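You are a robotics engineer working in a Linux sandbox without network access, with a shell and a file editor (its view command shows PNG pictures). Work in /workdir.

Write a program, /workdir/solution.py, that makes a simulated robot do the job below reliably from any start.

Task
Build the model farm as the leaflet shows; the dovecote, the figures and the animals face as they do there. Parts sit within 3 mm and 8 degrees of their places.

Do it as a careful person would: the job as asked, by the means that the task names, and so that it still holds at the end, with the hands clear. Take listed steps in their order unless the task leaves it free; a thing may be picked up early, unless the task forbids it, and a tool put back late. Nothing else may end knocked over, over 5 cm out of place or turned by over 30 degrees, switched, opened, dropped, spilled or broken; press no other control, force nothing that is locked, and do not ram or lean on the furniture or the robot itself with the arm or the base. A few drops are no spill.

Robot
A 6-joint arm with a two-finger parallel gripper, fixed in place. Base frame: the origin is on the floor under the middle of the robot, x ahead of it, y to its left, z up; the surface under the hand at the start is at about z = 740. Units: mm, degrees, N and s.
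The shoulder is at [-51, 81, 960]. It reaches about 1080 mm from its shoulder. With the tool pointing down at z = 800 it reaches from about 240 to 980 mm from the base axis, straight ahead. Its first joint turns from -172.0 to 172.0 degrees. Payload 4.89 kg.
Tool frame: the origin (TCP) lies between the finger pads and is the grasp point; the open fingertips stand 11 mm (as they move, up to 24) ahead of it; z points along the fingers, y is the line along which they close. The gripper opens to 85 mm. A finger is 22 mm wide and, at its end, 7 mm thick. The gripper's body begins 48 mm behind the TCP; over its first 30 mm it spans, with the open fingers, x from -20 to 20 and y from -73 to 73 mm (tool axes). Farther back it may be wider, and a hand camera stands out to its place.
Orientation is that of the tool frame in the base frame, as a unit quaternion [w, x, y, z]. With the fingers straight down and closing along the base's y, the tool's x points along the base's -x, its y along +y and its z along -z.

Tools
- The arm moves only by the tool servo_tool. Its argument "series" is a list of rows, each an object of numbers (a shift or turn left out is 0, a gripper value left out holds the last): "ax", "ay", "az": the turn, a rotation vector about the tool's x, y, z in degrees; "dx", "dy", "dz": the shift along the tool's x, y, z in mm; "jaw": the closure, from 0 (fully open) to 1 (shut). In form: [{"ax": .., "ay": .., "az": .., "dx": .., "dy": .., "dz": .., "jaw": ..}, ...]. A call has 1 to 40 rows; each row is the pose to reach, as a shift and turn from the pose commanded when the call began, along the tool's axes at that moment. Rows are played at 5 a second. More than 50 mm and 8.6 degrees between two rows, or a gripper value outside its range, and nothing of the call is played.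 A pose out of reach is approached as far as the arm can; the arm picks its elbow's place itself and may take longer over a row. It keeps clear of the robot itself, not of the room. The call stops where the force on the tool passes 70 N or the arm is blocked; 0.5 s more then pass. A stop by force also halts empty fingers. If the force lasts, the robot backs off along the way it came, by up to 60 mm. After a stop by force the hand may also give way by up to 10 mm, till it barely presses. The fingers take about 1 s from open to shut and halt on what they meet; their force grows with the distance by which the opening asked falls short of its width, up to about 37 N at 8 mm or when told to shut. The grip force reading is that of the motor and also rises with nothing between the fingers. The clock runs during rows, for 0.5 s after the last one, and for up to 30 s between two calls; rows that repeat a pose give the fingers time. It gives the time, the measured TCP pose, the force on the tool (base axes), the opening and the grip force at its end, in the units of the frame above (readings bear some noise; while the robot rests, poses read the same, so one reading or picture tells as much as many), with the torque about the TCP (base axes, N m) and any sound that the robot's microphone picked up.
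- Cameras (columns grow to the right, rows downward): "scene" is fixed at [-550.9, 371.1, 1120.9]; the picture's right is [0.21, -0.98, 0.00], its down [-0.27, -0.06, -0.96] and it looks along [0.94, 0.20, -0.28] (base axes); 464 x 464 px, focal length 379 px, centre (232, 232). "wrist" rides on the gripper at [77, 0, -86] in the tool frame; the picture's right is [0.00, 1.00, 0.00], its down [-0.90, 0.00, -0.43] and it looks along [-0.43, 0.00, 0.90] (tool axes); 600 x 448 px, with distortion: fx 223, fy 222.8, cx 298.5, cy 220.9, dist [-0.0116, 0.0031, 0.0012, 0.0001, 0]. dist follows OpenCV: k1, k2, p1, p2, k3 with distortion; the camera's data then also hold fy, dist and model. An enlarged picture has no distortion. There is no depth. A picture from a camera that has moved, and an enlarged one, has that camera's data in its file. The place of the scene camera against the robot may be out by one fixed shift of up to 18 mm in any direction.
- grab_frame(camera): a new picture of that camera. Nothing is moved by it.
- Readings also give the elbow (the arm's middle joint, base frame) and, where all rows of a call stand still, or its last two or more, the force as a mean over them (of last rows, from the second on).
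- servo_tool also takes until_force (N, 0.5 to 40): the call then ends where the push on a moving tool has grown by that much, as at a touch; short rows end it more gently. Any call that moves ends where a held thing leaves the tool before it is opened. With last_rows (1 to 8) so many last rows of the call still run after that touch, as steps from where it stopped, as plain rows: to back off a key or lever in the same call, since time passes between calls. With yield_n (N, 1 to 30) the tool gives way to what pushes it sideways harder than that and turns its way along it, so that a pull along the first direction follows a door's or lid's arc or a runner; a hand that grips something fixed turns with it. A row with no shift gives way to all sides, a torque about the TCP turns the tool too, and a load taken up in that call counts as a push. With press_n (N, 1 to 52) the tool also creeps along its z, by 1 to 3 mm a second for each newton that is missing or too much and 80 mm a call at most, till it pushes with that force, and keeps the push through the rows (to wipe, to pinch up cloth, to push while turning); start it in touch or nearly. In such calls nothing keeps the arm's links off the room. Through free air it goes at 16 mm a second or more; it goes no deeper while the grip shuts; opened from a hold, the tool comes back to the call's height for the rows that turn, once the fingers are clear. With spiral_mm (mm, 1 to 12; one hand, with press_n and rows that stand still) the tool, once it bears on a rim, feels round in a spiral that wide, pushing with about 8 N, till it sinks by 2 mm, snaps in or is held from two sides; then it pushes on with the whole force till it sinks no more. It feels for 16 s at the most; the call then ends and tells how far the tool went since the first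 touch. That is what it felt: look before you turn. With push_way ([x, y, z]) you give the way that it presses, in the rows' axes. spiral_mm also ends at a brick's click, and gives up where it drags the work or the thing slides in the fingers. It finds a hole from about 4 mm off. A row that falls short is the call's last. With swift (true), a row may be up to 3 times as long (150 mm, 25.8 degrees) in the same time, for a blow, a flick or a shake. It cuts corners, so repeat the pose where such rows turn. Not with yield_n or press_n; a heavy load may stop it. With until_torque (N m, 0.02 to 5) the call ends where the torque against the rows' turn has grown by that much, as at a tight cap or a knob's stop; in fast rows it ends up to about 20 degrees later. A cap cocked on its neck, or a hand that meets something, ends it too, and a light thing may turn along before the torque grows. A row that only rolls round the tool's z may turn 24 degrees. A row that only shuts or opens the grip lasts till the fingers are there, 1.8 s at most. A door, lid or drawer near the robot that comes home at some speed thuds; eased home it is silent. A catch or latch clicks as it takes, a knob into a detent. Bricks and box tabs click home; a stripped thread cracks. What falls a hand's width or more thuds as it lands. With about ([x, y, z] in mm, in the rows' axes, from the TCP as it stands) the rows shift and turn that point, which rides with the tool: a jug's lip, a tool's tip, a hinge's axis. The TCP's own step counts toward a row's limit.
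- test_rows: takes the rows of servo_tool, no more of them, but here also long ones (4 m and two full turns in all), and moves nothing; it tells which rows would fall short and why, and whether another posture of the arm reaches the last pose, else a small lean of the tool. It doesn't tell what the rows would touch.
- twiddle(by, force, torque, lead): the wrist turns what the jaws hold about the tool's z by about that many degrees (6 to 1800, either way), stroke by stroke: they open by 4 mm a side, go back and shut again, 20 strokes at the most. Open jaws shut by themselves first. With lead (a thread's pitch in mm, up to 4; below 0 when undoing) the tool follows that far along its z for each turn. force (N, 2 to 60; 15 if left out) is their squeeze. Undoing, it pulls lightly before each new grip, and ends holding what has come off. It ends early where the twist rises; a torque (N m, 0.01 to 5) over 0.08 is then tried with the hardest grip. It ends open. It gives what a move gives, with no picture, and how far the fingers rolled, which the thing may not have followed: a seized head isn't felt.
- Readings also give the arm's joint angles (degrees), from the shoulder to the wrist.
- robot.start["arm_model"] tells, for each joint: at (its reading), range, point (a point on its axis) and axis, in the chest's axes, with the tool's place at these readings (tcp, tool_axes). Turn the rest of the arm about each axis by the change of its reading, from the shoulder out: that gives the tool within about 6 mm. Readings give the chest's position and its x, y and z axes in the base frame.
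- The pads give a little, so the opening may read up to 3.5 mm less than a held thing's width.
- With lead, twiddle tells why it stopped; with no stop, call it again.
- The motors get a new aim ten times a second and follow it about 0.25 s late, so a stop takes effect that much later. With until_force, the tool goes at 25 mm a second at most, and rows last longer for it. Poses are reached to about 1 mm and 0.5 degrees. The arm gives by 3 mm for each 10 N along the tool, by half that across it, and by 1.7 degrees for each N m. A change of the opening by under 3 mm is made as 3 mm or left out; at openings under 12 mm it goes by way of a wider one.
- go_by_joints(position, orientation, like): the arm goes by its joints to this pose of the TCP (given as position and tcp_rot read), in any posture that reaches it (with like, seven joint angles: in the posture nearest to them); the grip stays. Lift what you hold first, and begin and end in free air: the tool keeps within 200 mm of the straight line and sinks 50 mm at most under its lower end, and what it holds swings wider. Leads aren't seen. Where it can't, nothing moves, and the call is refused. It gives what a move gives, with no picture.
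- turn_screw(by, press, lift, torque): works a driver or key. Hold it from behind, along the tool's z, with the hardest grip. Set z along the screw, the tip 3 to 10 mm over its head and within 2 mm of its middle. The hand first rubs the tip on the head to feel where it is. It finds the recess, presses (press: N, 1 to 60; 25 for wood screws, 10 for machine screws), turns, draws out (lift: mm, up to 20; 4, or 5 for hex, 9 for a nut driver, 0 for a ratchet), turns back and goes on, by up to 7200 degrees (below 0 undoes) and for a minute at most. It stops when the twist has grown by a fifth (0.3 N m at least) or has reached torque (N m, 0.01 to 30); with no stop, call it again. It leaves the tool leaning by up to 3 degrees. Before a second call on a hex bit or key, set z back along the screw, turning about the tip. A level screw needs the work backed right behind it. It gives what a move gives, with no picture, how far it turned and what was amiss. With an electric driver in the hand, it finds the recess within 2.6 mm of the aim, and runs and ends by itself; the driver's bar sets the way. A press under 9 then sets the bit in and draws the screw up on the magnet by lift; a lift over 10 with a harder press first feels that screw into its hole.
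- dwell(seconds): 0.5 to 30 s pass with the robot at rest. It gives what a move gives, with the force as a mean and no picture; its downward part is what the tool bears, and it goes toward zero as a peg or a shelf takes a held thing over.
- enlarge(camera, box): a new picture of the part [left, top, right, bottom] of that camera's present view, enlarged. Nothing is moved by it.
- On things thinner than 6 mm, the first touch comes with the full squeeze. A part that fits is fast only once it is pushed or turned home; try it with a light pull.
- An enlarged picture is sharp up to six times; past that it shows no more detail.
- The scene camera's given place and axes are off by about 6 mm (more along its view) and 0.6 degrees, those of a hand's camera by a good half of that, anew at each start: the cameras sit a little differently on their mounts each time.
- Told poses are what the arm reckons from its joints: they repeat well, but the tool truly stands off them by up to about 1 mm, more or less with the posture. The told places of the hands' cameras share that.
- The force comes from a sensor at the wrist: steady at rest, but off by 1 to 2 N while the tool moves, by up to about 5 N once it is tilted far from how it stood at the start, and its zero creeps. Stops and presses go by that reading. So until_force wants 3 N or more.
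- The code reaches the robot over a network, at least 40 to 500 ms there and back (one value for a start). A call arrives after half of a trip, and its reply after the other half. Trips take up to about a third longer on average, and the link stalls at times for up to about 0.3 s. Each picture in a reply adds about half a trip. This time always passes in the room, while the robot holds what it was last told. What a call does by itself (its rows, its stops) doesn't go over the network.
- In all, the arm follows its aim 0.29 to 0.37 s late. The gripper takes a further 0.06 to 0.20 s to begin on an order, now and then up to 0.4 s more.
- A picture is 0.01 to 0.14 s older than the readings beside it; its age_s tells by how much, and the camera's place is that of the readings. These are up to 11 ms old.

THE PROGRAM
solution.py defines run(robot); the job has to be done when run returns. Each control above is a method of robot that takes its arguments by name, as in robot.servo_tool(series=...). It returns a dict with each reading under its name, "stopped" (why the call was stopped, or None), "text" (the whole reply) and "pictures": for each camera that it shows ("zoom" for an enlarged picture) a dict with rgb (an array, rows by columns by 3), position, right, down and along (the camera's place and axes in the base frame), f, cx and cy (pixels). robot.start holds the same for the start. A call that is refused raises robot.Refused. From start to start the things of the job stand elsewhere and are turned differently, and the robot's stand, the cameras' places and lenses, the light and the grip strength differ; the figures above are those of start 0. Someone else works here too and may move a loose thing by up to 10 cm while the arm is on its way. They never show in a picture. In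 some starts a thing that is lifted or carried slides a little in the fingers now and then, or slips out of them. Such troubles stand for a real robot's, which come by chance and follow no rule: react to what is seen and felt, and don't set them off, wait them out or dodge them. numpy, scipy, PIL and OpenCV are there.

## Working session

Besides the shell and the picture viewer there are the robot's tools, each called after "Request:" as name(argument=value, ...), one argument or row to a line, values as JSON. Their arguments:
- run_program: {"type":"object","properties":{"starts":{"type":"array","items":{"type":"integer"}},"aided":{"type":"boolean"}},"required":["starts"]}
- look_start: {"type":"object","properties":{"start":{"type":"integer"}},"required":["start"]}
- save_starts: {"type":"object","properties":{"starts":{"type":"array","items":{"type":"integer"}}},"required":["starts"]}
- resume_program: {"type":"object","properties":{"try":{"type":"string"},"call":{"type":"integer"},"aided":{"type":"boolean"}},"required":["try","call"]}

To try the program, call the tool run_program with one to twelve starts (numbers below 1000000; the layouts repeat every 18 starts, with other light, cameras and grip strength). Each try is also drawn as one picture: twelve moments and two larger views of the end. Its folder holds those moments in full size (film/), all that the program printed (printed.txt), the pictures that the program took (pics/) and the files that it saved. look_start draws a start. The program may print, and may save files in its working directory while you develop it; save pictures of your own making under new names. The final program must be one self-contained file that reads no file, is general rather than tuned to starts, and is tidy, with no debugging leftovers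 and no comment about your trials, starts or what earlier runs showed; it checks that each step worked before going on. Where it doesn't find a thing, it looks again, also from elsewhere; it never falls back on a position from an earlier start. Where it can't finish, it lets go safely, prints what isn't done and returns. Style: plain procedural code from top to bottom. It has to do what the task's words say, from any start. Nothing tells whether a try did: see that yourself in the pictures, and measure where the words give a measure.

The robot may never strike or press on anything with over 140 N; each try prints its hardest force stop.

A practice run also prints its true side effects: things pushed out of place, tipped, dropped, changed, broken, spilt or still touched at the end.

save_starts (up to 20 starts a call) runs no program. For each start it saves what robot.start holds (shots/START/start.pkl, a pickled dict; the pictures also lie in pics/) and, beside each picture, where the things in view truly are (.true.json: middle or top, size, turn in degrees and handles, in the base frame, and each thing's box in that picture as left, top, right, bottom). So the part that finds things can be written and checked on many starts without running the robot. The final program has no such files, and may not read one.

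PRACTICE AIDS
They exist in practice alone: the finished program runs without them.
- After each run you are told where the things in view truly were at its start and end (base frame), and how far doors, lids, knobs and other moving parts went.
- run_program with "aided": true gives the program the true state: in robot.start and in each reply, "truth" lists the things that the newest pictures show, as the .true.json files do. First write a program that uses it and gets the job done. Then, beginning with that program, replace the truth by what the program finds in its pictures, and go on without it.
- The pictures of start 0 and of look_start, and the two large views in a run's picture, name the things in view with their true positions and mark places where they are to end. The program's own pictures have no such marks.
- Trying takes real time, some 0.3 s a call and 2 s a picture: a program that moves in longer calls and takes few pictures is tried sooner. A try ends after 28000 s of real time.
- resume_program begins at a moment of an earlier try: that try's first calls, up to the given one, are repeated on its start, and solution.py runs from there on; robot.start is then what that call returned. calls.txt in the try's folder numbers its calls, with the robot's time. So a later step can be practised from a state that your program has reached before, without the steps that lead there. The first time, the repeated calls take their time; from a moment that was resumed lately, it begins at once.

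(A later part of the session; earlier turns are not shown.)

```bash
cd /workdir/dev; cat src/f_plate.py src/g_search.py
```

```text
# ------------------------------------------------------------------------------------------------------------- plate

def match_plate(view, level):
    """Looks for the plate in a view whose frame has the board at this level. Gives a merit and the plate's pose."""
    cell, count = 3, 400
    ray = apply(view.pose, (*(view.size / 2 - view.centre) / view.f, 1)) - view.eye
    middle = view.eye + ray * np.clip((level + PLATE_TOP - view.eye[2]) / min(ray[2], -1e-3), 0, 1200)
    x, y = np.meshgrid(*[(np.arange(count) - count / 2) * cell + m for m in middle[:2]])
    pixels = project(view, np.dstack([x, y, 0 * x + level + PLATE_TOP]))
    red, green, blue = np.log(sample(view.rgb, pixels).astype(np.float32) + 8).transpose(2, 0, 1)
    seen = in_frame(view, pixels).astype(np.float32)
    olive = green - red + .3 * np.clip(green - blue, 0, .5) - .3 * np.clip(4.2 - green, 0, 1)
    usual = cv2.blur(olive * seen, (151, 151)) / (cv2.blur(seen, (151, 151)) + 1e-3)
    olive = np.clip((olive - usual - .07) / .06, -1, 1) * seen
    u, v = np.meshgrid(*[(np.arange(141) - 70) * cell] * 2)
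    pattern = np.where((abs(u) < 155) & (abs(v) < 90), 1, -.5 * ((abs(u) < 175) & (abs(v) < 110)))
    for sx, sy, length, width in SOCKETS:
        pattern[(abs(u - sx) < length / 2) & (abs(v - sy) < width / 2)] = -2
    best = -1, None
    for yaw in range(0, 360, 3):
        turned = cv2.warpAffine(pattern.astype(np.float32), cv2.getRotationMatrix2D((70, 70), -yaw, 1), (141, 141))
        _, merit, _, (i, j) = cv2.minMaxLoc(cv2.filter2D(olive, -1, turned / np.abs(pattern).sum().item()))
        if merit > best[0]:
            best = merit, pose((x[j, i], y[j, i], level)) @ turn(Z, yaw)
    return best


def set_farm(job, farm):
    job.farm = farm
    job.aim = job.tool = inverse(farm) @ job.told


def find_plate(job):
    """Finds the plate roughly: by the start's pictures first, then by searching round the robot from high up."""
    level = TABLE_HEIGHT - TABLE
    guesses = [match_plate(place_view(make_view(picture), job.farm, job.mount), level)
               for picture in job.robot.start["pictures"].values()]
    spots = [T[:3, 3] for _, T in sorted(guesses, key=lambda guess: -guess[0])] + [job.tool[:3, 3]]
    spots += [apply(turn(Z, a), 620 * X) for a in (0, 35, 70, -35, -70)]
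    for spot in spots[:1] + spots:
        over = pose((*spot[:2], level + 350), job.tool[:3, :3])
        if not reachable(job, over) or not go(job, raised(job.tool, over[2, 3] - job.tool[2, 3])) or not go(job, over):
            continue
        view = snap(job, cube((*spot[:2], level), (230, 230, 0)))
        merit, T = match_plate(view, level)
        trace(job, "plate", merit, [g[0] for g in guesses])  # DEV
        if merit > .45:
            set_farm(job, T)
            return place_view(view, job.farm, job.mount)
    return None


def socket_edges(view, reach, others):
    """Finds the near rims of the sockets. Gives points on them, their outward normals and the pixels found."""
    points, normals = [], []
    for x, y, *size in SOCKETS:
        for normal, share in itertools.product((X, -X, Y, -Y), np.linspace(-.33, .33, 5)):
            points.append((x, y, PLATE_TOP) + (normal / 2 + np.cross(Z, normal) * share) * (*size, 0))
            normals.append(normal)
    points, normals = np.array(points), np.array(normals)
    keep = (((view.eye - points) * normals).sum(1) > 0) & in_sight(view, points, others + view.hand)
    points, normals = points[keep], normals[keep]
    if not keep.any():
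        return points, normals, points[:, :2]
    steps = np.arange(-reach - 1.5, reach + 1.5, .04)
    pixels = project(view, points[:, None] + normals[:, None] * steps[:, None])
    slope = ndimage.gaussian_filter1d(sample(view.light, pixels)[..., 1], 12, order=1, mode="nearest")
    best = np.arange(len(points)), (slope * (np.abs(steps) < reach)).argmax(1)
    keep = (slope[best] > .0006) & (np.abs(steps[best[1]]) < reach - .05)
    return points[keep], normals[keep], pixels[best][keep]


def calibrate(job):
    """Pictures the plate from several sides and solves for its pose and for the hand camera's true place."""
    first = find_plate(job)
    if first is None:
        return False
    map_heights(job)
    views = [first]
    for azimuth, slant, side in ((-135, 35, 180), (-90, 40, -90), (-45, 35, 0), (45, 25, 60), (0, 0, -60)):
        views += look(job, PLATE_TOP * Z, (150, 85, 0), azimuth, slant, 290, side)
    return solve_mount(job, views)


def solve_mount(job, views):
    rough, guess = job.farm, np.zeros(13)

    def misses(x):
        rows = [x[6:] / (40, 40, 60, 4, 4, 4, 3)]
        for view, (points, normals, pixels) in zip(views, found):
            place_view(view, rough @ nudge(x), x[6:])
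            rays = np.c_[(pixels - view.centre) / view.f, np.ones(len(pixels))] @ view.pose[:3, :3].T
            rows.append(((view.eye + rays * (PLATE_TOP - view.eye[2]) / rays[:, 2:] - points) * normals).sum(1))
        return np.concatenate(rows)

    for reach in (9, 8, 5, 3, 1.5, 1):
        found = [socket_edges(place_view(view, rough @ nudge(guess), guess[6:]), reach, []) for view in views]
        fit = least_squares(misses, guess, loss="cauchy", f_scale=reach / 4)
        guess = fit.x
    set_farm(job, rough @ nudge(guess[:6] * (1, 1, 1, 0, 0, 1)))
    job.mount = guess[6:]
    job.plate_views = [place_view(view, job.farm, job.mount) for view in views]
    trace(job, "calibrated", guess, len(fit.fun), np.median(np.abs(fit.fun)))  # DEV
    return len(fit.fun) > 250 and np.median(np.abs(fit.fun)) < .3


# ------------------------------------------------------------------------------------------------------------ search

# Colours as logarithms against the plate's green: brightness and its spread; then for red and for blue against green
# the mean, its change with brightness and the spread.
COLOURS = [(OCHRE, -.01, .31, .15, -.21, .023, -.11, .56, .057), (TILE, -.23, .40, .43, -.24, .070, .08, .18, .059),
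           (WALNUT, -.68, .25, .24, .03, .042, .04, -.10, .080), (WALNUT, -.32, .25, .15, -.27, .027, .18, .31, .045),
           (STONE, .13, .27, .02, -.14, .026, .21, .18, .039), (RECESS, -.15, .35, .04, -.05, .030, .18, .10, .043),
           (BRASS, -.27, .34, .20, -.25, .041, -.23, .60, .199), (LEAF, -.25, .34, -.23, .02, .072, .07, .05, .046),
           (MOSS, -.41, .32, -.01, -.02, .038, .05, .01, .071), (GREY, -.02, .27, .01, -.14, .028, .28, .15, .044),
           (WHITE, .24, .27, -.01, -.19, .041, .26, .20, .054), (BLACK, -.60, .35, 0, 0, .052, .26, .01, .079),
           (BLUE, .02, .24, -.24, .09, .087, .49, -.08, .082), (RED, -.30, .37, .56, -.41, .157, .20, .11, .080),
           (CLOAK, -.42, .32, .17, -.04, .032, .14, .04, .046), (STRAW, .13, .25, .09, -.23, .037, .10, .27, .071),
           (LILAC, .22, .20, .02, -.19, .042, .56, -.34, .122), (GRASS, -.01, .15, 0, 0, .020, 0, .13, .030),
           (WOOD, -.09, .21, .17, -.21, .030, .06, .19, .060), (WOOD, -.42, .18, .20, -.09, .026, .01, -.04, .053)]
BLANK = 64 ** 3
WEIGHTS = np.array([.2, 1])  # of colours and edges


def colour_table(views):
    """For each material and colour code: the log odds that the colour shows this material and not the bare ground."""
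    lawn = np.array([(x, y, PLATE_TOP) for x in range(-145, 145, 10) for y in (-80, -35, -22)])
    pixels = [project(view, lawn) for view in views]
    green = np.median(np.vstack([sample(view.rgb, p[None])[0][in_frame(view, p)] for view, p in zip(views, pixels)]), 0)
    r, g, b = np.log((np.indices((64, 64, 64)).reshape(3, -1).T * 4 + 42) / (green + 40)).T
    likely = np.zeros((WOOD + 1, BLANK), np.float32)
    for material, bright, spread0, red, slope1, spread1, blue, slope2, spread2 in COLOURS:
        light = (r + g + b) / 3 - bright
        misfit = ((light / spread0) ** 2 + ((r - g - red - slope1 * light) / spread1) ** 2
                  + ((b - g - blue - slope2 * light) / spread2) ** 2)
        likely[material] += (1 + misfit / 6) ** -4.5 / (spread0 * spread1 * spread2)
    return np.pad(np.clip(np.log(likely / (.5 * likely[WOOD] + .3 * likely[GRASS] + 4)), -2, 2), ((0, 0), (0, 1)))


def obstacles(job, without=None):
    """All known things but one part, as in_sight() takes them."""
    return [(job.furniture, np.eye(4), -.1)] + [(part.kind.shape, part.pose, .5) for part in job.parts
                                                if part is not without and part.pose is not None]


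def stroke(direction, half):
    """A small picture of a line through its middle."""
    x, y = np.meshgrid(*[np.arange(-half, half + 1)] * 2)
    across, along = y * np.cos(direction) - x * np.sin(direction), x * np.cos(direction) + y * np.sin(direction)
    return (np.maximum(1 - np.abs(across), 0) * (np.abs(along) <= half + .3)).astype(np.float32)


def edge_maps(rgb):
    """For eight directions: each pixel's distance from a crisp edge that runs that way. Also the edges' density."""
    logs = np.log(rgb + np.float32(45))
    ways = np.arange(8, dtype=np.float32) * np.pi / 8
    slopes = []
    for blur in (1.1, 3.5):
        dx, dy = (cv2.Sobel(cv2.GaussianBlur(logs, (0, 0), blur), -1, 1 - k, k) / 8 for k in (0, 1))
        across = [cv2.filter2D(dy * np.cos(a) - dx * np.sin(a), -1, stroke(a, 3) / stroke(a, 3).sum()) for a in ways]
        slopes.append(np.sqrt([cv2.transform(slope ** 2, np.ones((1, 3))) for slope in across]))
    fine, coarse = slopes
    crisp = (fine - coarse > max(.007, 4 * np.percentile(fine[:, ::5, ::5], 25))) & (fine > .85 * fine.max(0))
    edges = crisp & [slope >= cv2.dilate(slope, np.uint8(stroke(a + np.pi / 2, 2) > .4)) for a, slope in zip(ways, fine)]
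    maps = np.array([cv2.distanceTransform(np.uint8(~edge), cv2.DIST_L2, 3) for edge in edges])
    return np.minimum(maps * 4, 255).astype(np.uint8), cv2.GaussianBlur(np.float32(np.any(edges, 0)), (0, 0), 7)


def prepare(job, views, covers):
    """Gives each view its edge maps and a colour code for each pixel. The furniture's edges are left blank, and so is
    what the hand or one of the covers may fill."""
    for view in views:
        if view.edges is None:
            view.edges, view.density = edge_maps(view.rgb)
        r, g, b = (cv2.GaussianBlur(view.rgb, (0, 0), .8) >> 2).astype(np.int32).transpose(2, 0, 1)
        view.codes = np.ascontiguousarray(r << 12 | g << 6 | b)
        blank = np.zeros(r.shape, np.uint8)
        blank.put(pixel_numbers(view, project(view, job.seams)), 1)
        for shape, T, _ in covers + view.hand + [(job.leaflet, np.eye(4), 0)]:
            for corners in shape.corners:
                pixels = np.clip(project(view, apply(T, corners)), -9999, 9999).round().astype(np.int32)
                cv2.fillConvexPoly(blank, cv2.convexHull(pixels), 1)
        view.codes[cv2.dilate(blank, np.ones((5, 5), np.uint8)) > 0] = BLANK
        view.codes[[0, -1]] = view.codes[:, [0, -1]] = BLANK


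def pixel_numbers(view, pixels):
    pixels = np.clip(pixels + .5, 0, view.size - 1).astype(np.int32)
    return pixels[..., 1] * view.size[0] + pixels[..., 0]


def likeness(job, kind, poses, views, count=SPOTS, reach=2.):
    """For each pose: the mean log odds of the colours where the part would show in the prepared views, and the share
    of its edges that have an edge within reach."""
    skin, rim = kind.shape.skin, kind.shape.rim
    middles = spread(poses, kind.centre[None])[:, 0]
    totals, weights = np.zeros((2, len(poses))), np.full((2, len(poses)), .03 * count)
    for view in views:
        near = np.flatnonzero(in_frame(view, project(view, middles)))
        sights = (np.einsum("pji,pj->pi", poses[near, :3, :3], view.eye - middles[near]) @ SIGHTS.T).argmax(1)
        points = spread(poses[near], skin.at[:count])
        weight = kind.showing[sights, :count] * (points[..., 2] > job.ground.take(cells(points)) - 1)
        codes = view.codes.take(pixel_numbers(view, project(view, points)))
        totals[0, near] += (weight * job.colours[skin.material[:count], codes]).sum(1)
        weights[0, near] += weight.sum(1)
        lines = kind.lines[sights, :count]
        pixels = project(view, spread(poses[near], rim.at[lines]))
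        along = project(view, spread(poses[near], (rim.at + rim.way)[lines])) - pixels
        numbers = pixel_numbers(view, pixels)
        ways = np.rint(np.arctan2(along[..., 1], along[..., 0]) * 8 / np.pi).astype(np.int32) % 8
        scale = view.f / np.linalg.norm(middles[near] - view.eye, axis=1, keepdims=True)
        misses = view.edges.take(ways * view.codes.size + numbers) / (4 * reach * scale)
        weight = np.where(view.codes.take(numbers) == BLANK, 0, 1)
        totals[1, near] += (weight / (1 + misses ** 2)).sum(1)
        weights[1, near] += .25 * count + .75 * weight.sum(1)
    return totals / weights


def views_of(kind, T, views):
    return [view for view in views if in_frame(view, project(view, apply(T, kind.centre)), 5)]


def judge(job, kind, T, views, others, **options):
    """Fits a pose to the prepared views. Gives a merit from edges and colours, and the pose."""
    views = views_of(kind, T, views)
    T, shares = fit_pose(kind.shape, T, views, others, **options)
    if np.isnan(shares).all():
        return -1., T
    return np.nanmean(shares) + .2 * likeness(job, kind, T[None], views)[0, 0], T


def settle(job, kind, fit, views, others):
    """Lays a fitted pose level if it nearly is and the views agree."""
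    merit, T = fit
    down = min(kind.lies @ T[:3, :3].T, key=lambda way: way[2])
    if angle(down, -Z) > 12:
        return fit
    middle = apply(T, kind.centre)
    T = pose(middle) @ turn_onto(down, -Z) @ pose(-middle) @ T
    sink = headroom([job.heights], T[None], kind.cloud)[0, 0]
    level = judge(job, kind, raised(T, -sink) if abs(sink) < 5 else T, views, others,
                  reaches=(2, 1.2, .8), slack=(3, 3, .05 if abs(sink) < 5 else 1, .01, .01, 5))
    return level if level[0] > merit - (.15 if angle(down, -Z) < 3 else .07) else fit


def true_facing(kind, T, views, others):
    """Of the quarter turns of a pose, the one that the part's one-sided marks bear out best."""
    if kind.marks is None:
        return T
    poses = [T @ turn(Z, yaw) for yaw in (0, 90, 180, 270)]
    merits = np.array([10., 0, 0, 0])
    for (number, U), view in itertools.product(enumerate(poses), views):
        chosen = outline(kind.marks, U, view, others + view.hand)[0]
        if len(chosen) > 3:
            rim = kind.marks.rim
            pixels, normals, scale = edge_frames(view, apply(U, rim.at[chosen]), rim.way[chosen] @ U[:3, :3].T)
            offset, contrast = find_edges(view, pixels, normals, max(1.5, 1.2 * scale.mean()))
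            merits[number] += ((np.abs(offset) < np.maximum(1, .6 * scale)) * np.clip(contrast / .06 - .15, 0, 1) - .3).sum()
    return poses[merits.argmax()]


def lower(job, kind, poses):
    """Lets each pose down till the part touches what lies below."""
    poses[:, 2, 3] -= headroom([job.heights], poses, kind.cloud[:len(kind.corners) + 70])[0]
    return poses


def tumble(kind, count):
    """Random ways in which the part may lie, some of them leaning."""
    leans = RANDOM.normal(size=(count, 3)) * (14, 14, 0) * (RANDOM.random((count, 1)) < .35)
    yaws = RANDOM.uniform(0, 360, (count, 1)) * Z
    poses = np.array([turn_onto(down, -Z) for down in kind.lies])
    poses = poses[RANDOM.integers(len(poses), size=count) * (RANDOM.random(count) < .8)]
    poses[:, :3, :3] = (Rotation.from_rotvec(leans, degrees=True) * Rotation.from_rotvec(yaws, degrees=True)).as_matrix() @ poses[:, :3, :3]
    return poses


def scatter(job, kind, views, region, count):
    """Random resting poses that put some spot of the part where the views show edges and its colour."""
    x, y = (a.ravel() for a in np.meshgrid(*[np.arange(low, high, 5.) for low, high in region]))
    ground = np.c_[x, y, job.heights.take(cells(np.c_[x, y]))]
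    points = np.vstack([ground + Z * height for height in (6, 18, 36)])
    spots = RANDOM.integers(SPOTS, size=count)
    materials, numbers = np.unique(kind.shape.skin.material[spots], return_inverse=True)
    total, seen = np.zeros((len(materials), len(points))), np.ones(len(points))
    for view in views:
        pixels = pixel_numbers(view, project(view, points))
        shown = np.flatnonzero(view.codes.take(pixels) != BLANK)
        total[:, shown] += (job.colours[materials[:, None], view.codes.take(pixels[shown])]
                            + 20 * np.minimum(view.density.take(pixels[shown]), .1) - 1)
        seen[shown] += 1
    poses = tumble(kind, count)
    poses[:, :3, 3] = -np.einsum("pij,pj->pi", poses[:, :3, :3], kind.shape.skin.at[spots])
    for number, chance in enumerate(np.exp(2.5 * (total + 1) / seen) * (seen > 1)):
        poses[numbers == number, :3, 3] += RANDOM.choice(points, (numbers == number).sum(), p=chance / chance.sum())
    return lower(job, kind, poses)


def jiggle(kind, poses, size):
    """Random changes of the poses: mostly small, now and then a quarter or half turn or a wholly new way to lie."""
    count = len(poses)
    sizes = size * RANDOM.choice((.3, .6, 1), (count, 1))
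    turns = RANDOM.normal(size=(count, 3)) * sizes * 50 / np.maximum(np.ptp(kind.corners, axis=0)[[[1, 0, 0], [2, 2, 1]]].max(0) / 2, 12)
    turns = np.einsum("pij,pj->pi", poses[:, :3, :3], turns)
    turns[RANDOM.random(count) < .5, :2] = 0
    flips = np.eye(3)[RANDOM.integers(3, size=count)] * RANDOM.choice((0, 90, 180, 270), (count, 1), p=(.85, .04, .07, .04))
    moved = poses.copy()
    moved[:, :3, :3] = (Rotation.from_rotvec(turns, degrees=True).as_matrix() @ poses[:, :3, :3]
                        @ Rotation.from_rotvec(flips, degrees=True).as_matrix())
    fresh = RANDOM.random(count) < size / 30
    moved[fresh, :3, :3] = tumble(kind, fresh.sum())[:, :3, :3]
    moved[:, :3, 3] += (poses - moved)[:, :3, :3] @ kind.shape.middle + RANDOM.normal(size=(count, 3)) * sizes
    return moved


def distance(kind, T, U):
    """How far the part's corners move from one pose to the other, at the most; poses that look alike count as one."""
    return np.linalg.norm(spread(U @ np.array(kind.alike), kind.corners) - apply(T, kind.corners), axis=2).max(1).min()


def search(job, kind, views, region, effort):
    """Improves many random poses step by step; no place may take up more than a part of them. Gives the best few."""
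    poses = scatter(job, kind, views, region, 6000 * effort)
    merits = WEIGHTS @ likeness(job, kind, poses, views, 30, 5)
    for keep, count, size, rounds in ((360, 30, 8, 3), (150, 45, 5, 4), (70, 80, 3, 5), (36, 150, 1.6, 5)):
        poses = poses[np.argsort(-merits)[:3000]]
        middles = spread(poses, kind.shape.middle[None])[:, 0]
        rivals = np.tril(cdist(middles, middles) < 35, -1).sum(1)
        poses = poses[rivals < keep * effort / 4][:keep * effort]
        for _ in range(rounds):
            tries = np.vstack([poses, lower(job, kind, jiggle(kind, np.tile(poses, (6, 1, 1)), size))])
            merits = (WEIGHTS @ likeness(job, kind, tries, views, count, .8 + size * .4)).reshape(7, -1)
            poses, merits = tries[merits.argmax(0) * len(poses) + np.arange(len(poses))], merits.max(0)
    best = []
    for T in poses[np.argsort(-merits)]:
        if len(best) < 5 and all(distance(kind, T, U) > 6 for U in best):
            best.append(T)
    trace(job, "search", kind.name, likeness(job, kind, np.array(best), views, 200, 1.4).T.round(2).tolist())  # DEV
    return best


def overlaps(job, part, T):
    """Tells whether the part at this pose would be inside another part."""
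    points = apply(T, part.kind.shape.skin.at[:150])
    return any((gaps(shape, apply(inverse(U), points)).min(1) < -1.5).mean() > .06
               or np.linalg.norm(apply(U, shape.middle) - apply(T, part.kind.shape.middle)) < 6
               for shape, U, _ in obstacles(job, part)[1:] if np.linalg.norm(U[:3, 3] - T[:3, 3]) < 170)


def choose(job, part, guesses, views, least, **options):
    """Gives the part the best of the guessed poses, if the views bear it out; the views' colours are coded."""
    others = obstacles(job, part)
    fits = [judge(job, part.kind, T, views, others, **options) for T in guesses]
    fits = sorted([fit for fit in fits if not overlaps(job, part, fit[1])], key=lambda fit: -fit[0])
    trace(job, "choose", part.kind.name, *[f"{m:.2f} {T[:3, 3].round()} t{angle(T[:3, 2], Z):.0f} y{np.degrees(np.arctan2(T[1, 0], T[0, 0])):.0f};" for m, T in fits])  # DEV
    if fits and fits[0][0] > least:
        part.pose = true_facing(part.kind, settle(job, part.kind, fits[0], views, others)[1], views, others)
    return part.pose is not None


def find_parts(job, views, region, effort=1):
    """Looks for all lost parts in the views: in the trays' slots first, then anywhere in the region, large ones first."""
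    lost = sorted([part for part in job.parts if part.pose is None], key=lambda part: -len(part.kind.shape.skin.at))
    map_heights(job)
    prepare(job, views, [])
    for part in lost:
        slots = [pose((*slot, 0)) @ turn(Z, yaw) for slot in part.kind.slots for yaw in (0, 90, 180, 270)[:4 // len(part.kind.alike) + 1]]
        slots += [place.pose for place in job.places if place.kind is part.kind and place.tries]
        slots += [] if part.last is None else [part.last]
        slots = np.reshape([T for T in slots if not overlaps(job, part, T)], (-1, 4, 4))
        merits = WEIGHTS @ likeness(job, part.kind, slots, views)
        choose(job, part, slots[np.argsort(-merits)[:2]], views, .7, reaches=(2, 1.2, .8), slack=(1, 1, .3, .7, .7, 2))
    for part in [part for part in lost if part.pose is None]:
        map_heights(job)
        prepare(job, views, obstacles(job)[1:])
        choose(job, part, search(job, part.kind, views, region, effort), views, .68, reaches=(3, 2, 1.2, .8))
    map_heights(job)
```

```bash
cd /workdir/dev; cat src/h_plan.py
```

```text
# ------------------------------------------------------------------------------------------------------------- grips

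TABLE_AREA = ((-560, 550), (-254, 135))
PAD = 36  # the length of a finger's pad
LANES = np.array([0, 3, 7, 11, 15, 19, 24, 32, 45, 60])
BITES = np.array([5.5, 7.5, 9.5, 12, 15, 18, 21, 25, 29, 34, 40, 47, 55, 63])
SPARES = {5: 2.5, 9: 1, 16: 0}  # by how much the fingers may be opened wider than the part, and the cost of it
REGRIP = 9  # the cost of putting a part down and taking it up anew


def closing_ways(kind):
    """The directions along which the fingers may close on a part: across two opposite flats."""
    if kind.build in FIGURES:
        return [X] + [apply(turn(Z, a), X) for a in range(18, 180, 36)]
    if kind.build is cypress:
        return [apply(turn(Z, a), X) for a in (*range(15, 180, 30), 90)]
    if kind.build is finial:
        return [apply(turn(Z, a), X) for a in range(0, 180, 45)]
    return [X, Y, Z]


def pinches(points, facing, centre):
    """The sound pinches of a part that is given in the tool's axes: rows of the TCP, the width and a flaw.

    facing is the part of each point's normal that lies along the closing direction.
    """
    best = {}
    for lane in np.unique(np.r_[LANES, -LANES]) + centre[0]:
        aside = np.abs(points[:, 0] - lane)
        if (aside < 7).sum() < 10:
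            continue
        near = aside < 23
        (x, y, z), aside, normal = points[near].T, aside[near], facing[near]
        tips = z[aside < 11].min() + BITES[:, None]
        pad = (aside < 10) & (z < tips - 1) & (z > tips - PAD)
        high, low = np.where(pad, y, -999).max(1, keepdims=True), np.where(pad, y, 999).min(1, keepdims=True)
        bulging = ((y > high + 1.2) | (y < low - 1.2)) & (z < tips + 2) & ((aside < 13) | (z < tips - PAD))
        sides = pad & (y > high - .5) & (normal > .96), pad & (y < low + .5) & (normal < -.96)
        for k in np.flatnonzero((np.minimum(sides[0].sum(1), sides[1].sum(1)) > 1) & ~bulging.any(1)):
            width = (high - low)[k, 0]
            patches = [np.c_[x[side[k]], z[side[k]]] for side in sides]
            middles = [patch.mean(0) for patch in patches]
            sizes = [np.sqrt(patch.var(0).sum()) for patch in patches]
            depth = tips[k, 0] - finger_tip(min(width, 85))
            skew = np.linalg.norm(middles[0] - middles[1]) - sum(sizes)
            if 4 < width < 70 and skew < 2 and z.min() > depth - 43 and points[:, 2].min() > depth - 56:
                contact = np.mean(middles, 0)
                flaw = ((np.linalg.norm(contact - centre[::2]) + 12) / (np.mean(sizes) + 2) * .7 + max(skew + 2, 0) * .3
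                        + abs(contact[0] - lane) * .25 + abs(lane - centre[0]) * .03
                        + max(7 - tips[k, 0] + contact[1], 0) * .4)
                group = k, round((lane - centre[0]) / 16)
                if flaw < best.get(group, [11])[-1]:
                    best[group] = lane, (high + low)[k, 0] / 2, depth, width, flaw
    return best.values()


def holds(kind, way):
    """The pieces of a part that may be pinched along a direction, as sets of their numbers."""
    return [range(len(kind.body.hulls))] + [[0], [1]] * int(kind.build is canopy and way[0] == 1)


def find_grips(kind):
    """All sound grips of a part: the tool's poses in the part's frame, the widths and the flaws."""
    if kind.grips is None:
        skin, tools, rows = kind.body.skin, [], []
        for y, pieces in [(way, pieces) for way in closing_ways(kind) for pieces in holds(kind, way)]:
            points, normals, mine = skin.at[:5000], skin.normal[:5000], np.isin(skin.piece[:5000], pieces)
            for degrees in range(0, 360, 15):
                z = apply(turn(y, degrees), unit(np.cross(y, X if abs(y[0]) < .5 else Z)))
                axes = np.c_[np.cross(y, z), y, z]
                for *place, width, flaw in pinches(points[mine] @ axes, normals[mine] @ y, kind.centre @ axes):
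                    rest = points[~mine][:600] @ axes - place
                    if all((gaps(hand(round(width) + spare).front, rest) > 1).all() for spare in (0, 8, 16)):
                        tools += [pose(axes @ place, axes), pose(axes @ place, axes * (-1, -1, 1))]
                        rows += [(width, flaw)] * 2
        widths, flaws = np.array(rows).T
        kind.grips = SimpleNamespace(tools=np.array(tools), widths=widths.round().astype(int), flaws=flaws)
    return kind.grips


@functools.cache
def sweep(width, spare):
    """Points of the hand as it opens from a width and draws back."""
    shut, wide = hand(width).cloud, hand(min(width + spare, 85)).cloud
    return np.vstack([wide, shut[shut[:, 2] > finger_tip(width) - 3], wide[::5] - 20 * Z, wide[2::5] - 45 * Z])


def lean_cost(cosines):
    degrees = np.degrees(np.arccos(np.clip(cosines, -1, 1)))
    return np.where(degrees < 62, (degrees / 28) ** 2 + degrees / 30, np.inf)


def room_cost(job, tools, widths, spares):
    """For tool poses: a cost for leaning, awkward postures and lack of room, and the best of the spare openings."""
    costs = np.full((len(spares), len(tools)), np.inf)
    fit = reachable(job, tools, 6) & reachable(job, raised(tools, 70))
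    base = lean_cost(-tools[:, 2, 2]) + 2 * ~reachable(job, tools, 40)
    for width in np.unique(widths):
        chosen = np.flatnonzero(fit & np.isfinite(base) & (widths == width))
        for number, (spare, cost) in enumerate(spares.items()):
            room = headroom(job.wide, tools[chosen], sweep(width, spare))
            costs[number, chosen] = np.where(room[0] > 1.2, cost + (2, 4, 1.5) @ np.clip(1 - room / 5, 0, 1), np.inf)
            chosen = chosen[room[0] > 1.2]
    return base + costs.min(0), np.array(list(spares))[costs.argmin(0)]


def rest_pose(kind, down):
    """The part at rest on the board with this direction pointing down, its centre over the origin."""
    T = turn_onto(down, -Z) @ pose(-kind.centre)
    return raised(T, -apply(T, kind.corners)[:, 2].min())


def rest_costs(kind):
    """For each way that the part can rest and each grip: the cost of that grip on open ground."""
    grips = find_grips(kind)
    costs = np.full((len(kind.rests), len(grips.tools)), np.inf)
    for number, down in enumerate(kind.rests):
        tools = rest_pose(kind, down) @ grips.tools
        leans = lean_cost(-tools[:, 2, 2])
        for width in np.unique(grips.widths):
            chosen = np.flatnonzero(np.isfinite(leans) & (grips.widths == width))
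            room = (tools[chosen, 2, :3] @ sweep(width, 9).T).min(1) + tools[chosen, 2, 3]
            costs[number, chosen] = np.where(room > 2, leans[chosen] + 7 * np.clip(1 - room / 5, 0, 1), np.inf)
    return costs


def goal_costs(job, place):
    """For each grip: the cost of setting the part into its place with it, and the part's pose there."""
    kind, grips = place.kind, find_grips(place.kind)
    goals = place.pose @ np.array(kind.alike)
    costs = np.array([room_cost(job, goal @ grips.tools, grips.widths, {6: 0})[0] for goal in goals])
    return costs.min(0), goals[costs.argmin(0)]


def find_plan(job, part, place):
    """The cheapest grip for the part as it lies. It leads to the place, or else to a rest from where a better grip
    can be had. Gives None if there is no way."""
    kind, grips = part.kind, find_grips(part.kind)
    map_heights(job, part)
    direct, goals = goal_costs(job, place)
    resting = rest_costs(kind)
    onward = direct = direct + grips.flaws
    for _ in range(3):
        seconds = resting + onward
        detours = resting + .6 * grips.flaws + seconds.min(1, keepdims=True) + REGRIP
        rests, onward = np.where(detours.min(0) < direct, detours.argmin(0), -1), np.minimum(detours.min(0), direct)
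    tools = part.pose @ grips.tools
    useful = np.flatnonzero(np.isfinite(onward))
    costs, spares = room_cost(job, tools[useful], grips.widths[useful], SPARES)
    costs += onward[useful] + sum(4 * np.exp(-np.linalg.norm(grips.tools[useful] - failed, axis=(1, 2)) / 8)
                                                  for failed in part.failed)
    for best in np.argsort(costs)[:40]:
        k = useful[best]
        if np.isfinite(costs[best]):
            goal = goals[k] if rests[k] < 0 else free_spot(job, part, kind.rests[rests[k]], [k, seconds[rests[k]].argmin()])
            if goal is not None:
                return SimpleNamespace(number=k, grip=grips.tools[k], width=grips.widths[k], spare=spares[best],
                                       goal=goal, final=rests[k] < 0, cost=costs[best])
    return None


def free_spot(job, part, down, chosen):
    """A pose on the bare board with room all round, in which the two chosen grips can be used; the second of them
    may have the camera on either side."""
    kind, grips = part.kind, part.kind.grips
    lying = rest_pose(kind, down)
    spots = np.array([(x, y, 0) for x in range(-375, 376, 25) for y in (-165, -140, -115, -60)])
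    poses = np.array([pose(spot) @ turn(Z, yaw) @ lying for spot in spots for yaw in range(0, 360, 30)])
    ring = apply(lying, kind.cloud[::3]) * (1, 1, 0)
    halo = apply(inverse(lying), np.vstack([ring + 12 * way for way in (X, -X, Y, -Y)]))
    poses = poses[(headroom(job.wide[-1:], poses, halo)[0] > -.5) & (headroom([-job.heights], poses, halo)[0] < .5)]
    first, *seconds = (room_cost(job, poses @ grips.tools[k], np.full(len(poses), grips.widths[k]), {16: 0})[0]
                       for k in (chosen[0], chosen[1], chosen[1] ^ 1))
    costs = first + np.minimum(*seconds) + np.linalg.norm(poses[:, :2, 3], axis=1) / 200
    return poses[costs.argmin()] if np.isfinite(costs).any() else None


def find_slide(job, part, place):
    """For a part that is hemmed in: the shift along the ground after which it can be gripped best, or None."""
    start, best = part.pose, (np.inf, None)
    map_heights(job, part)
    level = job.heights.take(cells(apply(start, part.kind.centre)))
    for length, heading in itertools.product((10, 25), range(0, 360, 45)):
        shift = apply(turn(Z, heading), length * X)
        path = np.array([pose(shift * share) @ start for share in (.3, .6, 1)])
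        below = job.heights.take(cells(cube(apply(path[-1], part.kind.centre), 12)))
        if headroom([job.heights], path, part.kind.cloud).min() > -2.5 and on_table(apply(path[-1], part.kind.centre), 14):
            part.pose = path[-1]
            plan = find_plan(job, part, place)
            if plan is not None:
                best = min(best, (plan.cost + length / 10 + np.abs(below - level).mean(), shift), key=lambda entry: entry[0])
    part.pose = start
    return best[1]


def on_table(point, margin):
    return all(low + margin < value < high - margin for value, (low, high) in zip(point, TABLE_AREA))
```

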